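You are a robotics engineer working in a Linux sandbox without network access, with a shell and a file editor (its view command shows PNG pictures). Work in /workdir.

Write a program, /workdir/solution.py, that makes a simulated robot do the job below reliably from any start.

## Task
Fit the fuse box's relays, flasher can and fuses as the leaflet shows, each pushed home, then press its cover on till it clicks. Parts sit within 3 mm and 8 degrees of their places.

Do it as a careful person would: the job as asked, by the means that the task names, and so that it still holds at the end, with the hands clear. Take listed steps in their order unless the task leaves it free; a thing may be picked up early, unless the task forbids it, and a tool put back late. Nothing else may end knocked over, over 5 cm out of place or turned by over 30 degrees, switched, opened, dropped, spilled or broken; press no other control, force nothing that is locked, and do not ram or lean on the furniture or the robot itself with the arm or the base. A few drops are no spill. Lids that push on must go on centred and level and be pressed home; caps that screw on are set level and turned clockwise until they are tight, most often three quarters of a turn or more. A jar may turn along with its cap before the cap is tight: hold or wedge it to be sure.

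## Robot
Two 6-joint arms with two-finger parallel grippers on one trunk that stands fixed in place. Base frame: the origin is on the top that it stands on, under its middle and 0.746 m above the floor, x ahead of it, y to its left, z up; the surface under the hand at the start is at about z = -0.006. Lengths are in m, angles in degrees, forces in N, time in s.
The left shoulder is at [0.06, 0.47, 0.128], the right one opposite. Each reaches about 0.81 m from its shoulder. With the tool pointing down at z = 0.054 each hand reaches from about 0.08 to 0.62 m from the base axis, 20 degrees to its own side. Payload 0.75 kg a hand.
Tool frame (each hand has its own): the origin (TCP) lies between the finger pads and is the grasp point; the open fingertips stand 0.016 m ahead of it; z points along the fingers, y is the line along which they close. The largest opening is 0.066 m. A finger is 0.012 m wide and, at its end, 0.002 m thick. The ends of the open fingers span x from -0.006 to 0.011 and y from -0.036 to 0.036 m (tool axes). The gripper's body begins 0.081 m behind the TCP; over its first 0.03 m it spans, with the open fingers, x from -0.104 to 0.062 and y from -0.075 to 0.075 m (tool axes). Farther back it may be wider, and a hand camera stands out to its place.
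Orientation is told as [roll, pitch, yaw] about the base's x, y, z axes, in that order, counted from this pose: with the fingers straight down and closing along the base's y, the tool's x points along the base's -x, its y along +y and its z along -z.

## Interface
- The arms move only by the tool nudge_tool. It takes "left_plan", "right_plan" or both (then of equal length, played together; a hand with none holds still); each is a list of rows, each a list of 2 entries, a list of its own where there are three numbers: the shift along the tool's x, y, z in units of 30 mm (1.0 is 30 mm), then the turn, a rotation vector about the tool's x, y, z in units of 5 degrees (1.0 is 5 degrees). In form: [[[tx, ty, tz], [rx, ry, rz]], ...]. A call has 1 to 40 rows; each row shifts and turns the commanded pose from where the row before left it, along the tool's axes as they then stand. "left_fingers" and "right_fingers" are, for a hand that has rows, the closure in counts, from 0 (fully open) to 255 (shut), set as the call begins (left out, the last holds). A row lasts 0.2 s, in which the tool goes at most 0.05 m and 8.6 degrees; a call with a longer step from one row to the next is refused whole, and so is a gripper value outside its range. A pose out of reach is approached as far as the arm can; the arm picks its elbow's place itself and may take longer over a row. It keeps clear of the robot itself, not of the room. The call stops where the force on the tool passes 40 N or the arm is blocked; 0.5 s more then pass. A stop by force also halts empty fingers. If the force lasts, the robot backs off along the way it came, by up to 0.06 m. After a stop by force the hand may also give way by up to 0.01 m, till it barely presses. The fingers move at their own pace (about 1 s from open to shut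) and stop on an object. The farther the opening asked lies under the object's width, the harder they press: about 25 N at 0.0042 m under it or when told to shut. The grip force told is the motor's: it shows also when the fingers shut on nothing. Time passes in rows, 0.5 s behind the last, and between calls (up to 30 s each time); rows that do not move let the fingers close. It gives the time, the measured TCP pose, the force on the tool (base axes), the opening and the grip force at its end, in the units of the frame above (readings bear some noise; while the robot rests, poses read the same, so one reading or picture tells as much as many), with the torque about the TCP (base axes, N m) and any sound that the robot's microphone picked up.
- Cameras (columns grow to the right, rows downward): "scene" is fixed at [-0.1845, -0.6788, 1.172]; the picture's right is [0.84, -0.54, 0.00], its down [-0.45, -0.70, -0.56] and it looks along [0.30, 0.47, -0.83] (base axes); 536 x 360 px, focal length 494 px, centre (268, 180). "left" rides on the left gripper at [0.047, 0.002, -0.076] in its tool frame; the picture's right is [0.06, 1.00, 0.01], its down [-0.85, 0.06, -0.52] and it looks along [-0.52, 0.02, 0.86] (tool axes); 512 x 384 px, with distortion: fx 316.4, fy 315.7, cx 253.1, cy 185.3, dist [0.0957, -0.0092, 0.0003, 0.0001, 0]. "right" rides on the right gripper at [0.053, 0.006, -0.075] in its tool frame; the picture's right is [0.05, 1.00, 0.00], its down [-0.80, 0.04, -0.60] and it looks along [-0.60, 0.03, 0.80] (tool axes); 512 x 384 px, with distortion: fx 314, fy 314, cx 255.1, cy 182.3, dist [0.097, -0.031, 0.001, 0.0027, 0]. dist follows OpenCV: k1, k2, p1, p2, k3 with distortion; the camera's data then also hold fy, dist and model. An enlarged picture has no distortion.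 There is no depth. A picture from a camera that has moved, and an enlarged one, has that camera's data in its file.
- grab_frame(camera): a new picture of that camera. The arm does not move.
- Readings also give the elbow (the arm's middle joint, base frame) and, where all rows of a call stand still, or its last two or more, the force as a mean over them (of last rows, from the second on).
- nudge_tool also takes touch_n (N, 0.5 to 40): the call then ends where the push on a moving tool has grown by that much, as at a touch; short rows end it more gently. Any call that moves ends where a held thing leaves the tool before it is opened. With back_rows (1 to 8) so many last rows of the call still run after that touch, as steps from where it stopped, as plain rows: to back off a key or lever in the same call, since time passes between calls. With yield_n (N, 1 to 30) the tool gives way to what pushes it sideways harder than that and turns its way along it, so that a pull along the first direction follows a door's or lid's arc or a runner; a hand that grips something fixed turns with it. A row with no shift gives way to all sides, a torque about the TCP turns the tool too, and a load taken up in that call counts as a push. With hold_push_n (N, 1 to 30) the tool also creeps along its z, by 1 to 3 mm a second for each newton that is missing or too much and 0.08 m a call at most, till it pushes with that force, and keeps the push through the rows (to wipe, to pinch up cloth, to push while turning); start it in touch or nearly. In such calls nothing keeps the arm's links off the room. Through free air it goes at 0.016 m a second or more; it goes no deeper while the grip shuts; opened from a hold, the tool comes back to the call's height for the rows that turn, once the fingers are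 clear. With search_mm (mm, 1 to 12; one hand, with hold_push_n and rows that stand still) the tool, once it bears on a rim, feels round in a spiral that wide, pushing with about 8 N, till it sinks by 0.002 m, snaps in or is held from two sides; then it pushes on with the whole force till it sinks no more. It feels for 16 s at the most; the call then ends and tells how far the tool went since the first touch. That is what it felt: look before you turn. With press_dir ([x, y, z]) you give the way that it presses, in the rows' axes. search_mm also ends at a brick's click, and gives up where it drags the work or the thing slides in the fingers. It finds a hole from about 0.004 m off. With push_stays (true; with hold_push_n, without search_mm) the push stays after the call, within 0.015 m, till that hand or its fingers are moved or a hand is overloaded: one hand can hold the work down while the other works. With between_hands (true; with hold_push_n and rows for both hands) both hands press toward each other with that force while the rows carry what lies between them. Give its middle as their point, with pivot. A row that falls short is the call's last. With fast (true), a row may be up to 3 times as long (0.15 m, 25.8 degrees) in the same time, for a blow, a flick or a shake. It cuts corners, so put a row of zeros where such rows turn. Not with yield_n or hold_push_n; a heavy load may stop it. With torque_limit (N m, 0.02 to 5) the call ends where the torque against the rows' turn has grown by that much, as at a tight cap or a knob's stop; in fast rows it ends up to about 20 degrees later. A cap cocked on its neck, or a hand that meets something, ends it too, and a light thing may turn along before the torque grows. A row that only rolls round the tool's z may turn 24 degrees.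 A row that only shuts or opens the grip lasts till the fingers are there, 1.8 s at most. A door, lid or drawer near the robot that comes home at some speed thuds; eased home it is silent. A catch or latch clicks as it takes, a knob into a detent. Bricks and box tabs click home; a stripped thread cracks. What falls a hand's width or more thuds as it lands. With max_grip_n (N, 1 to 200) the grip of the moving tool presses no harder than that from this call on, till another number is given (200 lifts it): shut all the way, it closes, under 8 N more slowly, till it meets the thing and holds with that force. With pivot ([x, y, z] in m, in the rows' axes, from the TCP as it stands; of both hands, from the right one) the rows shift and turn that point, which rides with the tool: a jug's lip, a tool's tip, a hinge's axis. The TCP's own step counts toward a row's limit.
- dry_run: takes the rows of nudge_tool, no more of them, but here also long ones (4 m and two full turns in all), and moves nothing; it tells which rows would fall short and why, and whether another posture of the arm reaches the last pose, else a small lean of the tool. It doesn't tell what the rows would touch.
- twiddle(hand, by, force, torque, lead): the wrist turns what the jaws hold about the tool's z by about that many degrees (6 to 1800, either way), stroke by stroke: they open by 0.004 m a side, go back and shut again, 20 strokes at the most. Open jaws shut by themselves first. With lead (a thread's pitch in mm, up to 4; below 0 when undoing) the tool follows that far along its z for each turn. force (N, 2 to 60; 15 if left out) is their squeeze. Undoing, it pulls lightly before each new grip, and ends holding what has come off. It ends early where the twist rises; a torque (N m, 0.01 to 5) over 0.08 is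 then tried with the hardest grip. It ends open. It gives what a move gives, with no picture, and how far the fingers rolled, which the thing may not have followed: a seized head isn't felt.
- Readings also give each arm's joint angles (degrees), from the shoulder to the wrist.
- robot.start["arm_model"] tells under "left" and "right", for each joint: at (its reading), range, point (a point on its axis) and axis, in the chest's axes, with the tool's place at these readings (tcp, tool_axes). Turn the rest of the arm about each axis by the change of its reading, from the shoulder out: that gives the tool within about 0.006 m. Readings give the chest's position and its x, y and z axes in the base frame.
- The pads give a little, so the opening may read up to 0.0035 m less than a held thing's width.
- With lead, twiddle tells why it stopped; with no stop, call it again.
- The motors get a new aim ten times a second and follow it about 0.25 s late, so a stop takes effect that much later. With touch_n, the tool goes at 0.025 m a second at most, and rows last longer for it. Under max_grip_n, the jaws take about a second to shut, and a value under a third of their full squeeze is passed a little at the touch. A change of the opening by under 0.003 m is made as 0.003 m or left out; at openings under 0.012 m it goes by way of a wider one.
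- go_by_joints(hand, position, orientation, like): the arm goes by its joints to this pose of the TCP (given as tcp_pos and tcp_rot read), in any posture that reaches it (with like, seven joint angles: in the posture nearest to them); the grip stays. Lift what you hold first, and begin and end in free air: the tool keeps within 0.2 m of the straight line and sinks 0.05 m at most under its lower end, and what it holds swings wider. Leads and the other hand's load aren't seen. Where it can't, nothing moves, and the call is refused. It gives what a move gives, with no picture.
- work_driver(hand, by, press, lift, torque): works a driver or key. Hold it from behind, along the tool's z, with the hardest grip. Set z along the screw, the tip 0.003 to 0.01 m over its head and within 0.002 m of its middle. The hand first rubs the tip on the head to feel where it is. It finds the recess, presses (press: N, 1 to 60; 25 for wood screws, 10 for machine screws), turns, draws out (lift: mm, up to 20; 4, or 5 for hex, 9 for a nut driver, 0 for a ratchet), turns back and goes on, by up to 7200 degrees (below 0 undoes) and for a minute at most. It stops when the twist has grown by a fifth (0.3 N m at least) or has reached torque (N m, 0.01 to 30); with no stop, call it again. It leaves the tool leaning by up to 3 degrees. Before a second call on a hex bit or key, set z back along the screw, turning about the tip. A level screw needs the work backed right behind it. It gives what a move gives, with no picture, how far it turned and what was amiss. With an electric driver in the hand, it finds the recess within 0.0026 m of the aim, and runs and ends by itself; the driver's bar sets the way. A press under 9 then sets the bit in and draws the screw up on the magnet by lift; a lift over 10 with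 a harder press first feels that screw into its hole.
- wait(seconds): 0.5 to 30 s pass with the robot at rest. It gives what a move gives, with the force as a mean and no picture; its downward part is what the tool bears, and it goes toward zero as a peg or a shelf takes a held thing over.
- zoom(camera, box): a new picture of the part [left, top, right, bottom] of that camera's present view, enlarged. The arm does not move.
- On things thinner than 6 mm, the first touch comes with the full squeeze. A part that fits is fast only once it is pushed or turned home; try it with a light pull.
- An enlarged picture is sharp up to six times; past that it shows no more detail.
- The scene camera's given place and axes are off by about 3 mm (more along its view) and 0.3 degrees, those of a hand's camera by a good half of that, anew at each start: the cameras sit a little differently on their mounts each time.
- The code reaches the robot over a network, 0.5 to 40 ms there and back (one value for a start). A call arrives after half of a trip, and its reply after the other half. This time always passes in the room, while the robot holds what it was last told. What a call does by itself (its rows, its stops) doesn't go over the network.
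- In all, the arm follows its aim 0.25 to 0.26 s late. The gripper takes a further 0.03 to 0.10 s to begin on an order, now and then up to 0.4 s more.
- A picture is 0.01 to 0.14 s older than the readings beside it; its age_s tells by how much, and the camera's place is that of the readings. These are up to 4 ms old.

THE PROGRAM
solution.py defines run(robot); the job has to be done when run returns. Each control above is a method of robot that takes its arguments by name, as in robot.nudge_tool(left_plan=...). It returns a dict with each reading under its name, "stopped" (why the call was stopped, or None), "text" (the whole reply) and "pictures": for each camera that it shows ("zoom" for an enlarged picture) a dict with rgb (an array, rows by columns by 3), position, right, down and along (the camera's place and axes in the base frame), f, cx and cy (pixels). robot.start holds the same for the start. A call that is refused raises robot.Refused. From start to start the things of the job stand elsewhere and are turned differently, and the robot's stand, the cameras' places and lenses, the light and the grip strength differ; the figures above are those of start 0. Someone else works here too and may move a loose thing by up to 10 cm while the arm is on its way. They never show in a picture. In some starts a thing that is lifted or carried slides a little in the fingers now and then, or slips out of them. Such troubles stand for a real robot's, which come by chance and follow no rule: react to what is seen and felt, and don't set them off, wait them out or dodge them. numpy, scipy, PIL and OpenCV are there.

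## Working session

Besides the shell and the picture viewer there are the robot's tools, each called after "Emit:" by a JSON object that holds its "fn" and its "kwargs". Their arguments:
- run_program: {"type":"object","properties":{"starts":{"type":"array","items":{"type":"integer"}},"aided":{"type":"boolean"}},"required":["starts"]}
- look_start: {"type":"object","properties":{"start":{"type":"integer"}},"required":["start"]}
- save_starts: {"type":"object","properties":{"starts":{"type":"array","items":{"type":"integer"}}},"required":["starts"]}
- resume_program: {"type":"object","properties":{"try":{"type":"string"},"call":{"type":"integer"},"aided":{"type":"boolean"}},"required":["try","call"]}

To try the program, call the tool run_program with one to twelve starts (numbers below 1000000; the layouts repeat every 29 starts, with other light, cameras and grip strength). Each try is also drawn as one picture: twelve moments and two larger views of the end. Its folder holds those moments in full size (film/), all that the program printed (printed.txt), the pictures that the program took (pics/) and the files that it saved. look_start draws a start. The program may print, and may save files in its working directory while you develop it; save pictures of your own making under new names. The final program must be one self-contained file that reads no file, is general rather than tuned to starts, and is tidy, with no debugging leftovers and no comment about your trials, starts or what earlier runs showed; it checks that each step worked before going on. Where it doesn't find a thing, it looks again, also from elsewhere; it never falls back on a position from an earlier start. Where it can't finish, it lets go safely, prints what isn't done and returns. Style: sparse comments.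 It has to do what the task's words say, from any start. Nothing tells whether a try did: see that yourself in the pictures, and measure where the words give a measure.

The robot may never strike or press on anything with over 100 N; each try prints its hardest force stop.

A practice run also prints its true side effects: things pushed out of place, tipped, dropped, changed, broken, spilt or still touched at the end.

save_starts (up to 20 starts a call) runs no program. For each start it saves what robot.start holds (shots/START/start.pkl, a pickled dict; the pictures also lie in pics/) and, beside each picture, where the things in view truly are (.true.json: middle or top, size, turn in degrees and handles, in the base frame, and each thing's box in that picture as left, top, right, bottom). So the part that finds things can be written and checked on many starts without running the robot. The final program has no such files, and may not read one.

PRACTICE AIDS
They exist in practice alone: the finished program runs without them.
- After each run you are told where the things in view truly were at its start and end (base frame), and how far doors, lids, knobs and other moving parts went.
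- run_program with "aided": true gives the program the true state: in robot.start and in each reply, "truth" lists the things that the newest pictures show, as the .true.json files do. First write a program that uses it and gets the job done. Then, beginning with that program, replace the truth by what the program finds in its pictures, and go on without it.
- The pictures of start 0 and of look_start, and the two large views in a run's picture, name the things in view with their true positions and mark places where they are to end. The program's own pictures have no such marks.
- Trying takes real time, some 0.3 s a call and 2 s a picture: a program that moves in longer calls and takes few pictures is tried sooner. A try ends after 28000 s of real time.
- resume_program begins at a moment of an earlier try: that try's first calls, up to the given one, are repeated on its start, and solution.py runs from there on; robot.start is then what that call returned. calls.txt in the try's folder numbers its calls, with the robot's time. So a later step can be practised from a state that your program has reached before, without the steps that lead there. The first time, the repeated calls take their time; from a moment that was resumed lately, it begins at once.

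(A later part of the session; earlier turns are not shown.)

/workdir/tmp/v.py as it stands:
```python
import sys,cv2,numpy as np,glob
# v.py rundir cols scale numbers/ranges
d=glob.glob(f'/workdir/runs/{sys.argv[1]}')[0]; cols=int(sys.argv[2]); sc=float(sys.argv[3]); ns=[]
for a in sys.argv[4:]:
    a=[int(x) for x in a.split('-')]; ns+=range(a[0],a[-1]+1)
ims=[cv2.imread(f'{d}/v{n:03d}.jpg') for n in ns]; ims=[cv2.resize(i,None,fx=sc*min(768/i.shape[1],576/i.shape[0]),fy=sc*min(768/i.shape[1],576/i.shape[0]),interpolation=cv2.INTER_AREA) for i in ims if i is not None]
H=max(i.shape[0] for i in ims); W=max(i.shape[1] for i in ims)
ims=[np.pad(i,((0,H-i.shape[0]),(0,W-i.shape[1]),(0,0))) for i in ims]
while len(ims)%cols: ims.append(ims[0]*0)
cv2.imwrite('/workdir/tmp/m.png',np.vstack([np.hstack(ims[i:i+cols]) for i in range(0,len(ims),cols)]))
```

Emit:
{"fn": "run_program", "kwargs": {"starts": [3,4], "aided": true}}

```text
start 3: the program ran to its end; ended at 1313 s after 1059 calls; force stops 13, the hardest at 49 N; side effects: fx cover is still touched; picture: runs/019_start3/film.png
truly, at the start (base frame, m): fuse box middle [0.275, -0.058, 0.012], turned -93.0 degrees; red fuse middle [0.276, 0.337, 0.001], turned 41.0 degrees; yellow fuse middle [0.365, 0.281, 0.001], turned 146.0 degrees; yellow fuse middle [0.209, 0.056, 0.001], turned -24.0 degrees; green fuse middle [0.121, 0.015, 0.001], turned 104.0 degrees; blue fuse middle [0.146, 0.057, 0.001], turned -27.0 degrees; orange fuse middle [0.434, 0.161, 0.001], turned -24.0 degrees; green fuse middle [0.512, 0.149, 0.001], turned 174.0 degrees; yellow fuse middle [0.181, -0.093, 0.001], turned -175.0 degrees; orange fuse middle [0.455, 0.101, 0.001], turned -129.0 degrees; black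 relay middle [0.147, -0.144, 0.011], turned 108.0 degrees; white relay middle [0.044, -0.197, 0.011], turned 77.0 degrees; black relay middle [0.445, -0.189, 0.011], turned -167.0 degrees; flasher can middle [0.254, -0.325, 0.011], turned -72.0 degrees; black relay middle [0.131, -0.054, 0.011], turned 143.0 degrees; fuse box cover middle [0.407, -0.053, 0.027], turned -105.0 degrees
truly, at the end (base frame, m): fuse box middle [0.25, 0.331, 0.156], turned 71.0 degrees; red fuse middle [0.249, 0.263, 0.205], turned 71.0 degrees; yellow fuse middle [0.261, 0.297, 0.189], turned -109.0 degrees; blue fuse middle [0.273, 0.331, 0.174], turned -109.0 degrees; orange fuse middle [0.298, 0.399, 0.143], turned -109.0 degrees; green fuse middle [0.267, 0.314, 0.182], turned -109.0 degrees; yellow fuse middle [0.291, 0.382, 0.15], turned -109.0 degrees; orange fuse middle [0.279, 0.348, 0.166], turned -109.0 degrees; black relay middle [0.254, 0.412, 0.145], turned -109.0 degrees; white relay middle [0.219, 0.314, 0.19], turned 71.0 degrees; black relay middle [0.208, 0.281, 0.205], turned 71.0 degrees; flasher can middle [0.243, 0.38, 0.162], turned -109.0 degrees; black relay middle [0.231, 0.347, 0.175], turned -109.0 degrees; fuse box cover middle [0.254, 0.344, 0.188], turned 71.0 degrees; routing fork middle [0.355, 0.35, 0.033], turned -74.0 degrees; black connector holder middle [0.341, 0.398, 0.024], turned 16.0 degrees
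Setback: the relay isn't where it lay.
Setback: the cover isn't where it lay.
Setback: the box isn't where it stood.
Setback: the right hand can't reach the seat.
Setback: the fingers don't get round the cover.
Setback: the left arm was stopped: stopped in row 1 (left hand): the held thing left the tool; the commanded pose is now the measured one.
Setback: the left arm was stopped: stopped in row 3 (left hand): the force on the tool passed its limit at 40 N (the readings are from after the stop); the commanded pose is now the measured one.
Setback: there is no place to lay the cover down.
Setback: there is no place to lay the cover down.
Setback: there is no place to lay the cover down.
Setback: the box isn't where it stood.
Setback: the box isn't where it stood.
Setback: the left arm was stopped: stopped in row 4 (left hand): the force on the tool passed its limit at 40 N (the readings are from after the stop); the commanded pose is now the measured one.
Setback: there is no place to lay the cover down.
Setback: there is no place to lay the cover down.
Setback: there is no place to lay the cover down.
Setback: there is no place to lay the cover down.
Setback: there is no place to lay the cover down.
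Setback: there is no place to lay the cover down.
Setback: the left arm was stopped: stopped in row 3 (left hand): the force on the tool passed its limit at 49 N (the readings are from after the stop); the commanded pose is now the measured one.
Not done: all parts are fitted, but the cover hasn't clicked on.

start 4: the program ran to its end; ended at 1621 s after 1252 calls; force stops 4, the hardest at 54 N; side effects: none; picture: runs/019_start4/film.png
truly, at the start (base frame, m): fuse box middle [0.206, -0.023, 0.007], turned 2.0 degrees; red fuse middle [0.285, 0.241, -0.004], turned -159.0 degrees; yellow fuse middle [0.122, -0.157, -0.004], turned -116.0 degrees; yellow fuse middle [0.364, 0.14, -0.004], turned -140.0 degrees; green fuse middle [0.494, 0.134, -0.004], turned 77.0 degrees; blue fuse middle [0.379, 0.076, -0.004], turned -84.0 degrees; orange fuse middle [0.156, 0.16, -0.004], turned 8.0 degrees; green fuse middle [0.149, 0.263, -0.004], turned -106.0 degrees; yellow fuse middle [0.372, 0.229, -0.004], turned 76.0 degrees; orange fuse middle [0.134, 0.089, -0.004], turned -116.0 degrees; black relay middle [0.373, -0.424, 0.006], turned 73.0 degrees; white relay middle [0.317, -0.139, 0.006], turned -46.0 degrees; black relay middle [0.126, -0.269, 0.006], turned -69.0 degrees; flasher can middle [0.363, -0.343, 0.006], turned -80.0 degrees; black relay middle [0.479, -0.231, 0.006], turned 66.0 degrees; fuse box cover middle [0.398, -0.062, 0.023], turned -79.0 degrees
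truly, at the end (base frame, m): fuse box middle [0.275, -0.417, 0.007], turned -3.0 degrees; red fuse middle [0.191, -0.436, 0.027], turned 177.0 degrees; yellow fuse middle [0.34, 0.303, -0.004], turned -134.0 degrees; yellow fuse middle [0.211, -0.437, 0.027], turned 177.0 degrees; green fuse middle [0.232, -0.151, -0.004], turned 90.0 degrees; blue fuse middle [0.274, -0.44, 0.027], turned -3.0 degrees; orange fuse middle [0.357, -0.445, 0.027], turned -3.0 degrees; green fuse middle [0.253, -0.439, 0.027], turned -3.0 degrees; yellow fuse middle [0.232, -0.438, 0.027], turned -3.0 degrees; orange fuse middle [0.295, -0.441, 0.027], turned -3.0 degrees; black relay middle [0.276, -0.396, 0.032], turned -3.0 degrees; white relay middle [0.237, -0.39, 0.029], turned 177.0 degrees; black relay middle [0.197, -0.388, 0.029], turned 177.0 degrees; flasher can middle [0.229, 0.301, 0.012], turned 75.0 degrees; black relay middle [0.355, -0.397, 0.029], turned -3.0 degrees; fuse box cover middle [0.378, 0.015, 0.023], turned -92.0 degrees
Setback: the box isn't where it stood.
Setback: the box isn't where it stood.
Setback: the box isn't where it stood.
Setback: the box isn't where it stood.
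Setback: the box isn't where it stood.
Setback: the box isn't where it stood.
Setback: the box isn't where it stood.
Setback: the box isn't where it stood.
Setback: the box isn't where it stood.
Setback: the right arm was stopped: stopped in row 3 (right hand): the force on the tool passed its limit at 41 N (the readings are from after the stop); the commanded pose is now the measured one.
Setback: the box isn't where it stood.
Setback: the box isn't where it stood.
Setback: the right arm was stopped: stopped in row 3 (right hand): the force on the tool passed its limit at 41 N (the readings are from after the stop); the commanded pose is now the measured one.
Setback: the right arm was stopped: stopped in row 4 (right hand): the force on the tool passed its limit at 54 N (the readings are from after the stop); the commanded pose is now the measured one.
Setback: the right arm was stopped: stopped in row 4 (right hand): the force on the tool passed its limit at 52 N (the readings are from after the stop); the commanded pose is now the measured one.
Setback: the box isn't where it stood.
Setback: the left hand missed the fuse.
Setback: the left hand missed the fuse.
Setback: the box isn't where it stood.
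Setback: the box isn't where it stood.
Setback: the box isn't where it stood.
Setback: no hand can take the fuse where it lies.
Setback: no hand can take the fuse where it lies.
Setback: no hand can take the fuse where it lies.
Setback: the left hand missed the fuse.
Setback: the left hand missed the fuse.
Setback: the left hand missed the fuse.
Not done: seats 4, 12, 13 are empty (1 to 5 take relays and can), and the cover is off.
```

```bash
cd /workdir; grep -n "SEAT\|SETBACK\|SOUND\|seated\|seat 0\|cpu\|regain" runs/019_start3/log.txt | cut -c1-170 | head -120
```

```text
78:[95 140s] === SEAT 0 relay checkpoint 95
107:[133 192s]   seated [ 0.   -0.66 -1.26 -0.28 -0.65  0.04] False
109:[138 195s] v069 138 seat 0.77 [ 0.4  0.2 -1.   1.3  0.3  0. ]
110:[138 195s] === SEAT 1 relay checkpoint 138
141:[178 248s]   seated [ 0.02 -0.56 -0.56  2.03 -0.59  0.08] False
143:[183 251s] v082 183 seat 0.71 [ 0.9 -0.2  0.1  0.4 -1.1  0.1]
144:[183 251s] === SEAT 2 relay checkpoint 183
147:[185 256s] SETBACK the relay isn't where it lay
148:[185 256s] === SEAT 2 relay checkpoint 185
315:[368 470s]   seated [ 0.17  0.68 -1.57  0.36 -0.48  0.27] False
317:[373 473s] v216 373 seat 0.77 [ 0.4  0.2 -1.4  0.4  0.2  0.1]
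318:[373 473s] === SEAT 4 relay checkpoint 373
347:[411 522s]   seated [ 0.19  0.6  -1.25 -0.4  -0.46  0.18] False
349:[416 525s] v229 416 seat 0.77 [ 0.3  0.3 -0.9  0.3  0.8  0.1]
350:[416 525s] === SEAT 3 can checkpoint 416
390:[467 592s]   seated [ 0.05  0.05 -0.24  0.93 -0.59  0.21] False
392:[472 596s] v247 472 seat 0.68 [ 0.   0.1  0.5 -0.6 -0.3  0.1]
393:[472 596s] === SEAT 5 fuse checkpoint 472
425:[513 646s]   seated [-0.02 -0.27 -1.22 -1.34  1.81 -1.77] False
427:[518 650s] v260 518 seat 0.76 [ 0.1 -0.  -1.9 -0.6 -1.1  0.1]
428:[518 650s] === SEAT 6 fuse checkpoint 518
458:[557 697s]   seated [ 0.47  0.89 -0.36  2.34 -0.07  2.84] False
460:[562 701s] v273 562 seat 0.72 [ 0.2 -0.1  0.  -0.1  1.2 -0. ]
461:[562 701s] === SEAT 7 fuse checkpoint 562
496:[605 753s]   seated [-0.83 -0.07 -1.32 -0.96  1.43 -1.75] False
498:[610 756s] v288 610 seat 0.69 [ 0.8 -0.1  1.1 -0.2 -0.5  0. ]
499:[610 756s] === SEAT 8 fuse checkpoint 610
532:[652 812s]   seated [-0.23 -0.78 -1.52 -1.35  1.29  0.84] False
534:[657 816s] v301 657 seat 0.76 [-0.1 -0.1 -1.1 -0.7  0.5  0.2]
535:[657 816s] === SEAT 9 fuse checkpoint 657
569:[700 869s]   seated [-0.77 -0.18 -3.78  2.73 -0.17 -2.05] False
571:[705 873s] v314 705 seat 0.77 [-0.3 -0.2 -1.  -0.8  0.7  0.4]
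572:[705 873s] === SEAT 10 fuse checkpoint 705
613:[754 936s]   seated [-0.19 -0.83 -1.28 -1.31  1.51  1.1 ] False
615:[759 940s] v329 759 seat 0.74 [-0.3 -0.2 -1.5 -1.  -1.   0.2]
616:[759 940s] === SEAT 11 fuse checkpoint 759
644:[796 986s]   seated [-0.01 -0.83 -1.49 -0.53  0.96  0.93] False
646:[801 991s] v342 801 seat 0.71 [-0.1 -0.1 -0.6 -0.7  0.6  0.1]
647:[801 991s] === SEAT 12 fuse checkpoint 801
679:[842 1046s]   seated [-0.44 -0.49 -0.31 -1.79  1.48  0.97] False
681:[847 1050s] v355 847 seat 0.69 [ 0.4  0.1  0.8  0.   1.1 -0. ]
682:[847 1050s] === SEAT 13 fuse checkpoint 847
715:[889 1101s]   seated [-0.23  0.47  0.66 -1.5   1.02  1.61] False
717:[894 1105s] v368 894 seat 0.73 [ 0.2  0.4  0.3  0.9  1.4 -0.5]
718:[894 1105s] === SEAT 14 cover checkpoint 894
721:[896 1113s] SETBACK the cover isn't where it lay
722:[896 1113s] === SEAT 14 cover checkpoint 896
747:[925 1145s] SETBACK the box isn't where it stood
748:[928 1149s] === SEAT 14 cover checkpoint 928
752:[935 1157s] SETBACK the right hand can't reach the seat
754:[943 1170s] === SEAT 14 cover checkpoint 943
762:[954 1185s] SETBACK the fingers don't get round the cover
763:[957 1188s] === SEAT 14 cover checkpoint 957
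790:[966 1197s] SETBACK the left arm was stopped: stopped in row 1 (left hand): the held thing left the tool; the commanded pose is now the measured one
791:[968 1199s] regain [-0.02 -0.07  0.46  0.01 -0.41  0.04] [0. 0. 0. 0. 0. 0.] [ 0.02  0.07 -0.46 -0.01  0.41 -0.04] clock: 1198.6
798:[968 1199s] === SEAT 14 cover checkpoint 968
828:[983 1220s] SETBACK the left arm was stopped: stopped in row 3 (left hand): the force on the tool passed its limit at 40 N (the readings are from after the stop); the
895:[992 1231s] SETBACK there is no place to lay the cover down
962:[1001 1242s] SETBACK there is no place to lay the cover down
963:[1005 1246s] regain [ 0.19 -0.22  0.39 -0.09  0.17  0.11] [ 0.11  0.    0.   -0.27 -0.34  0.84] [ 0.14 -5.58 10.09 -0.18 -6.04  2.45] clock: 1245.7
970:[1005 1246s] SETBACK there is no place to lay the cover down
971:[1006 1247s] === SEAT 14 cover checkpoint 1006
974:[1009 1248s] SETBACK the box isn't where it stood
975:[1012 1252s] === SEAT 14 cover checkpoint 1012
981:[1025 1268s] SETBACK the box isn't where it stood
1048:[1031 1282s] === SEAT 14 cover checkpoint 1031
1071:[1032 1283s] SETBACK the left arm was stopped: stopped in row 4 (left hand): the force on the tool passed its limit at 40 N (the readings are from after the stop); t
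1072:[1036 1287s] regain [ 0.05  0.01  0.38 -0.06 -0.27 -0.07] [ 0.01  0.   -0.1  -0.04  0.28 -0.17] [ 0.14 -5.68  0.32  0.03 -0.01  0.08] clock: 1287.0
1079:[1036 1287s] SETBACK there is no place to lay the cover down
1146:[1045 1298s] SETBACK there is no place to lay the cover down
1147:[1049 1302s] regain [ 0.17 -1.07  1.41  0.01 -1.14  0.02] [ 0.02 -1.69  0.77 -0.1  -0.64  0.1 ] [ 0.03 -1.73  0.09 -0.14  0.05  0.31] clock: 1302.0
1154:[1049 1302s] SETBACK there is no place to lay the cover down
1155:[1050 1303s] SETBACK there is no place to lay the cover down
1156:[1051 1304s] SETBACK there is no place to lay the cover down
1157:[1052 1305s] SETBACK there is no place to lay the cover down
1180:[1054 1307s] SETBACK the left arm was stopped: stopped in row 3 (left hand): the force on the tool passed its limit at 49 N (the readings are from after the stop); t
1181:[1058 1311s] regain [ 0.19 -0.94  2.01  0.13 -1.11 -0.18] [ 0.27 -1.54  1.45  0.11 -0.67  0.1 ] [ 0.2  -1.71  0.17 -0.01  0.01  0.28] clock: 1310.9
1188:[1059 1313s] cpu 262.3902
```

View /workdir/runs/019_start3/film.png

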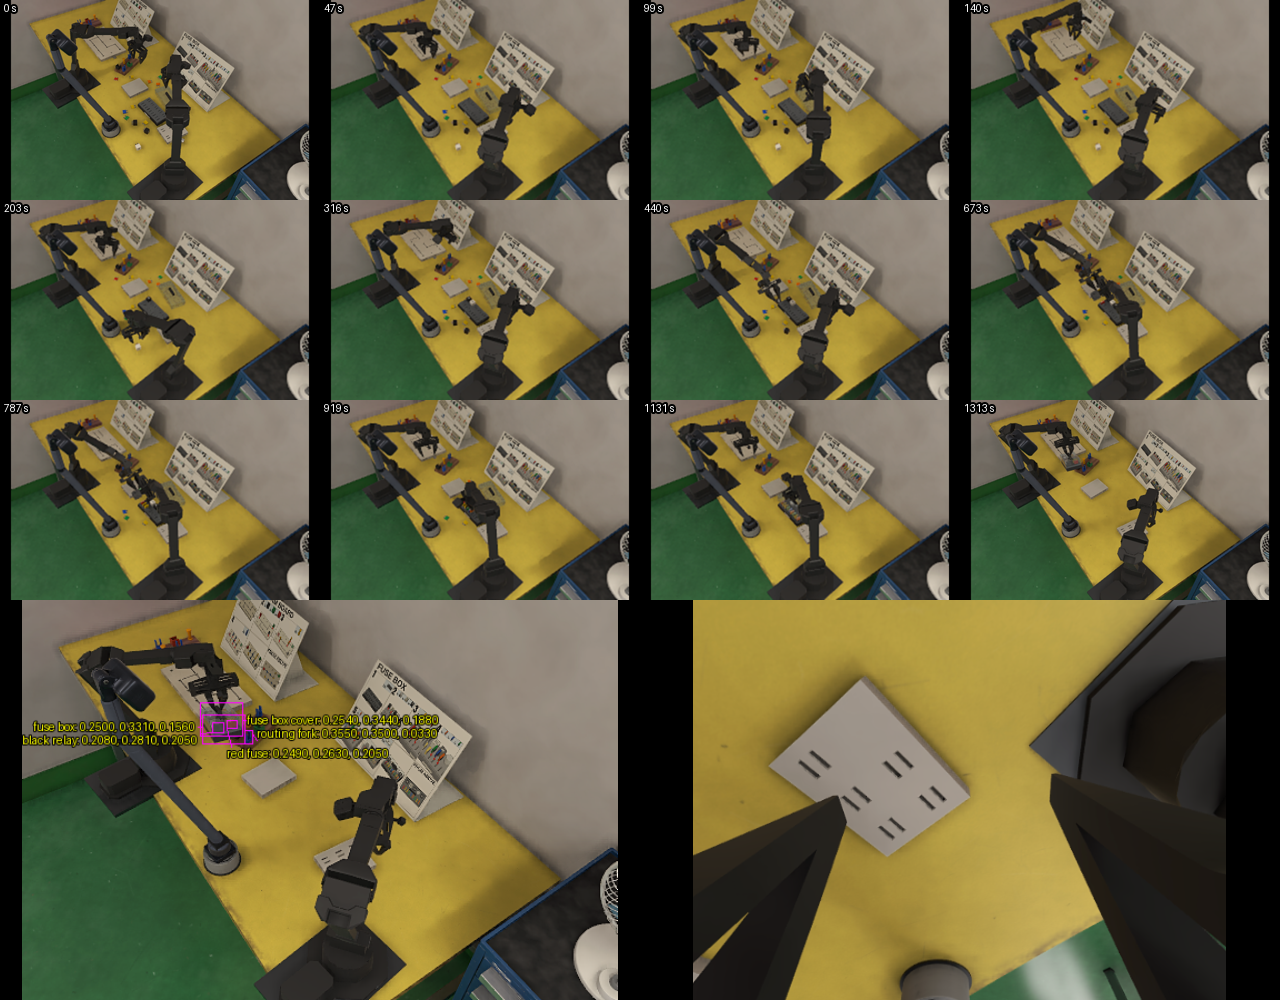

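```bash
cd /workdir && sed -n '718,800p' runs/019_start3/log.txt | cut -c1-200; python tmp/v.py 019_start3 4 0.5 369-384
```

```text
[894 1105s] === SEAT 14 cover checkpoint 894
[894 1105s] plan right head 0.0 [ 0.  0. -1.] [1. 0. 0.] [406.39 -54.21  46.34] {('l', 'head'): (4.0, 'foot'), ('r', 'head'): (0.0, None)}
[896 1113s] v369 896 pre 0.40 0.00 [-3.6 -4.3  9.9 -1.1  3.  -1.6] 3.9
[896 1113s] SETBACK the cover isn't where it lay
[896 1113s] === SEAT 14 cover checkpoint 896
[896 1113s] search [ 0.41 -0.05] 0.15 1 {'cover'}
[898 1115s] v370 898 cover 0.96 0.83
[898 1115s] plan right head 0.4933 [ 0.21  0.   -0.98] [-0.98  0.   -0.21] [449.55 -38.2   46.14] {('l', 'head'): (4.0, 'foot'), ('r', 'head'): (0.0, None)}
[900 1120s] v371 900 pre 0.94 0.00 [-0.2  0.4  0.  -0.3  0.1  0. ] -1.3
[902 1122s] v372 902 pre 0.93 0.00 [ 0.2  0.9 -0.9  0.1  0.   0. ] -0.7
[904 1124s]   in right err [-1.25  0.89  1.51  0.09  0.21 -0.12] F [0.  0.6 2.2] lag [ 0.06 -1.04  0.57 -0.33 -0.79 -0.5 ] gap 0.022
[905 1125s]   grip head 0.0123 0.0132
[909 1129s] v373 909 own 0.87 0.87 [ 0.1  0.   0.4 -0.1 -0.1 -0. ] [ 0.1  0.1  0.4 -0.1 -0.1 -0. ]
[910 1129s] v374  box 0.78 n73 [ 0.8 -0.5  0.3 -0.   0.   0. ]
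[912 1132s]   low [0. 0.] right err [ 0.14 -0.28 -0.87 -0.13  0.08 -0.34] F [0.1 1.4 0.5] lag [ 0.09 -0.81 -0.17  0.04 -0.11 -0.49] gap 0.0123
[913 1132s] v375  box 0.71 n45 [-0.   0.   0.6  0.   0.  -0. ]
[913 1132s] v376 913 own 0.87 0.87 [-0.1 -0.  -0.   0.  -0.1 -0. ] [-0.1 -0.  -0.   0.  -0.1 -0. ]
[913 1132s]   trim [0.97 0.91 0.16 0.31] height 4.4625
[914 1134s]   trim [ 0.16  0.76  0.12 -0.38] height 3.7447
[915 1135s]   trim [ 0.55 -0.71 -0.11 -0.01] height 3.8742
[916 1136s]   trim [-0.49  0.33  0.05 -0.06] height 3.8057
[917 1137s]   lowered [-0.42 -0.37 -2.17 -0.41  0.45  0.06] [-1.5 -1.5  0.7]
[918 1138s]   lowered [-0.63 -0.36 -5.56 -0.72  0.49  0.05] [-1.  -1.7 -0.5]
[919 1139s]   push 14.0 [-1.42 -1.16  0.64 -1.09  0.73  0.09] [-0.7 -0.5  8.8] 0.0123 False
[920 1140s]   push 20.0 [-1.34 -0.99  0.31 -0.91  0.6   0.04] [ 1.   2.2 19.5] 0.0123 False
[921 1142s]   push 26.0 [-1.22 -1.   -0.39 -0.91  0.6   0.04] [ 0.6  2.3 24.4] 0.0123 False
[922 1143s]   push 32.0 [-1.29 -0.89 -0.39 -0.81  0.58  0.03] [ 3.   5.1 26.7] 0.0123 False
[923 1144s]   push 37.6522 [-1.29 -0.79 -0.39 -0.81  0.58  0.03] [ 1.9  4.5 32.4] 0.0123 False
[925 1145s] v377  box 0.56 n18 [-1.4  0.1  0.9 -0.  -0.  -0.5]
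[925 1145s] SETBACK the box isn't where it stood
[928 1149s] === SEAT 14 cover checkpoint 928
[931 1153s] v378 931 find box 0.49
[933 1155s] v379 933 find box 0.51
[935 1157s] v380 935 find box 0.60
[935 1157s] SETBACK the right hand can't reach the seat
[940 1166s]   in right err [ 2.26  3.04 18.63  1.37 -1.25 -0.17] F [-0.8 -0.1 15.6] lag [-0.16 -0.13  0.64  0.11 -0.63 -0.47] gap 0.0123
[943 1170s] === SEAT 14 cover checkpoint 943
[943 1170s] plan left head 2.9428 [-0.42 -0.09 -0.9 ] [ 0.91  0.   -0.42] [449.33 -37.56  46.55] {('l', 'head'): (0.0, None), ('r', 'head'): (4.0, 'foot')}
[946 1177s] v381 946 pre 0.71 0.00 [-1.5 -6.1  9.9 -1.3  0.3 -0.5] 6.8
[948 1179s] v382 948 pre 0.72 0.00 [-1.  -2.3  0.3  0.6 -0.8  0.4] 8.1
[950 1181s]   in left err [ 1.7  -1.07  8.71 -0.58 -0.56  0.16] F [ 7.5 -6.9  4.3] lag [ 0.07 -2.38  0.63 -0.63 -0.44  0.68] gap 0.022
[951 1182s]   in left err [ 1.98 -1.61  8.46 -1.17 -0.44  0.12] F [ 3.2 -1.6 13.8] lag [-0.09 -0.31  0.29 -0.    0.19  0.24] gap 0.022
[953 1184s]   in left err [ 0.38  0.58  8.3  -0.43 -0.42  0.18] F [ 6.3 -6.   5.4] lag [ 0.02 -1.82  0.   -0.61 -0.17  0.5 ] gap 0.0164
[954 1185s]   in left err [ 2.08 -1.57  8.33 -0.96 -0.13  0.04] F [-6.7  9.1  8.5] lag [-0.18 -0.5   0.55 -0.01 -0.43  0.4 ] gap 0.0164
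[954 1185s] SETBACK the fingers don't get round the cover
[957 1188s] === SEAT 14 cover checkpoint 957
[957 1188s] plan left head 2.7927 [-0.42 -0.09 -0.9 ] [ 0.91  0.   -0.42] [446.86 -46.    56.73] {('l', 'head'): (0.0, None), ('r', 'head'): (4.0, 'foot')}
[959 1190s] v383 959 pre 0.72 0.00 [ 1.6  1.9  0.5  0.6  2.9 -1. ] 6.7
[961 1191s] v384 961 pre 0.72 0.00 [-1.   1.2  5.7 -0.4 -0.6  1. ] 12.6
[963 1194s]   in left err [-1.1  -0.54  2.55 -0.49 -0.32 -0.18] F [ 1.5 -1.1  1.5] lag [ 0.03 -0.22 -1.99 -0.29  1.14 -0.16] gap 0.0224
[964 1195s]   grip head 0.0129 0.0132
[966 1197s] STOPPED left clock: 1197.0
left_tcp_pos: [0.4461, -0.0341, 0.105]
left_tcp_rot: [3.6, -26.0, -108.2]
left_force: [-3.7, 3.7, -0.9]
left_wrist_torque: [-0.04, -0.09, 0.03]
left_finger_gap: 0.0
left_gripper_force: 23.2
left_joint angles: [46.1, 55.6, 0.0, 27.5, 21.1, 81.3, -61.6]
left_elbow: [0.2549, 0.2669, 0.2479]
right_tcp_pos: [0.2693, -0.3505, 0.2291]
right_tcp_rot: [-4.4, -0.6, 56.2]
right_force: [0.3, 1.0, 1.8]
right_wrist_torque: [0.01, 0.01, 0.05]
right_finger_gap: 0.0661
right_gripper_force: 0.0
right_joint angles: [32.9, -23.9, 0.0, 113.6, -3.9, 88.1, -23.3]
right_elbow: [0.0031, -0.507, 0.4259]
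left joints allow a turn about the tool's z of: [110.0, -230.0]
chest position: [0.0001, 0.0001, 0.1279]
chest axes: [[1.0, 0.0, 0.0], [0.0, 1.0, 0.0], [0.0, 0.0, 1.0]]
stopped in row 1 (left hand): the held thing left the tool; the commanded pose is now the measured one
[966 1197s] SETBACK the left arm was stopped: stopped in row 1 (left hand): the held thing left the tool; the commanded pose is now the measured one
[968 1199s] regain [-0.02 -0.07  0.46  0.01 -0.41  0.04] [0. 0. 0. 0. 0. 0.] [ 0.02  0.07 -0.46 -0.01  0.41 -0.04] clock: 1198.6
left_tcp_pos: [0.4462, -0.0343, 0.1033]
left_tcp_rot: [3.6, -26.0, -108.1]
left_force: [7.0, -6.8, 0.3]
left_wrist_torque: [0.16, 0.07, -0.06]
left_finger_gap: 0.0
left_gripper_force: 22
[968 1199s] === SEAT 14 cover checkpoint 968
[968 1199s] search [ 0.45 -0.04] 0.15 1 {'cover'}
[973 1206s] v385 973 cover 0.83 0.54
```

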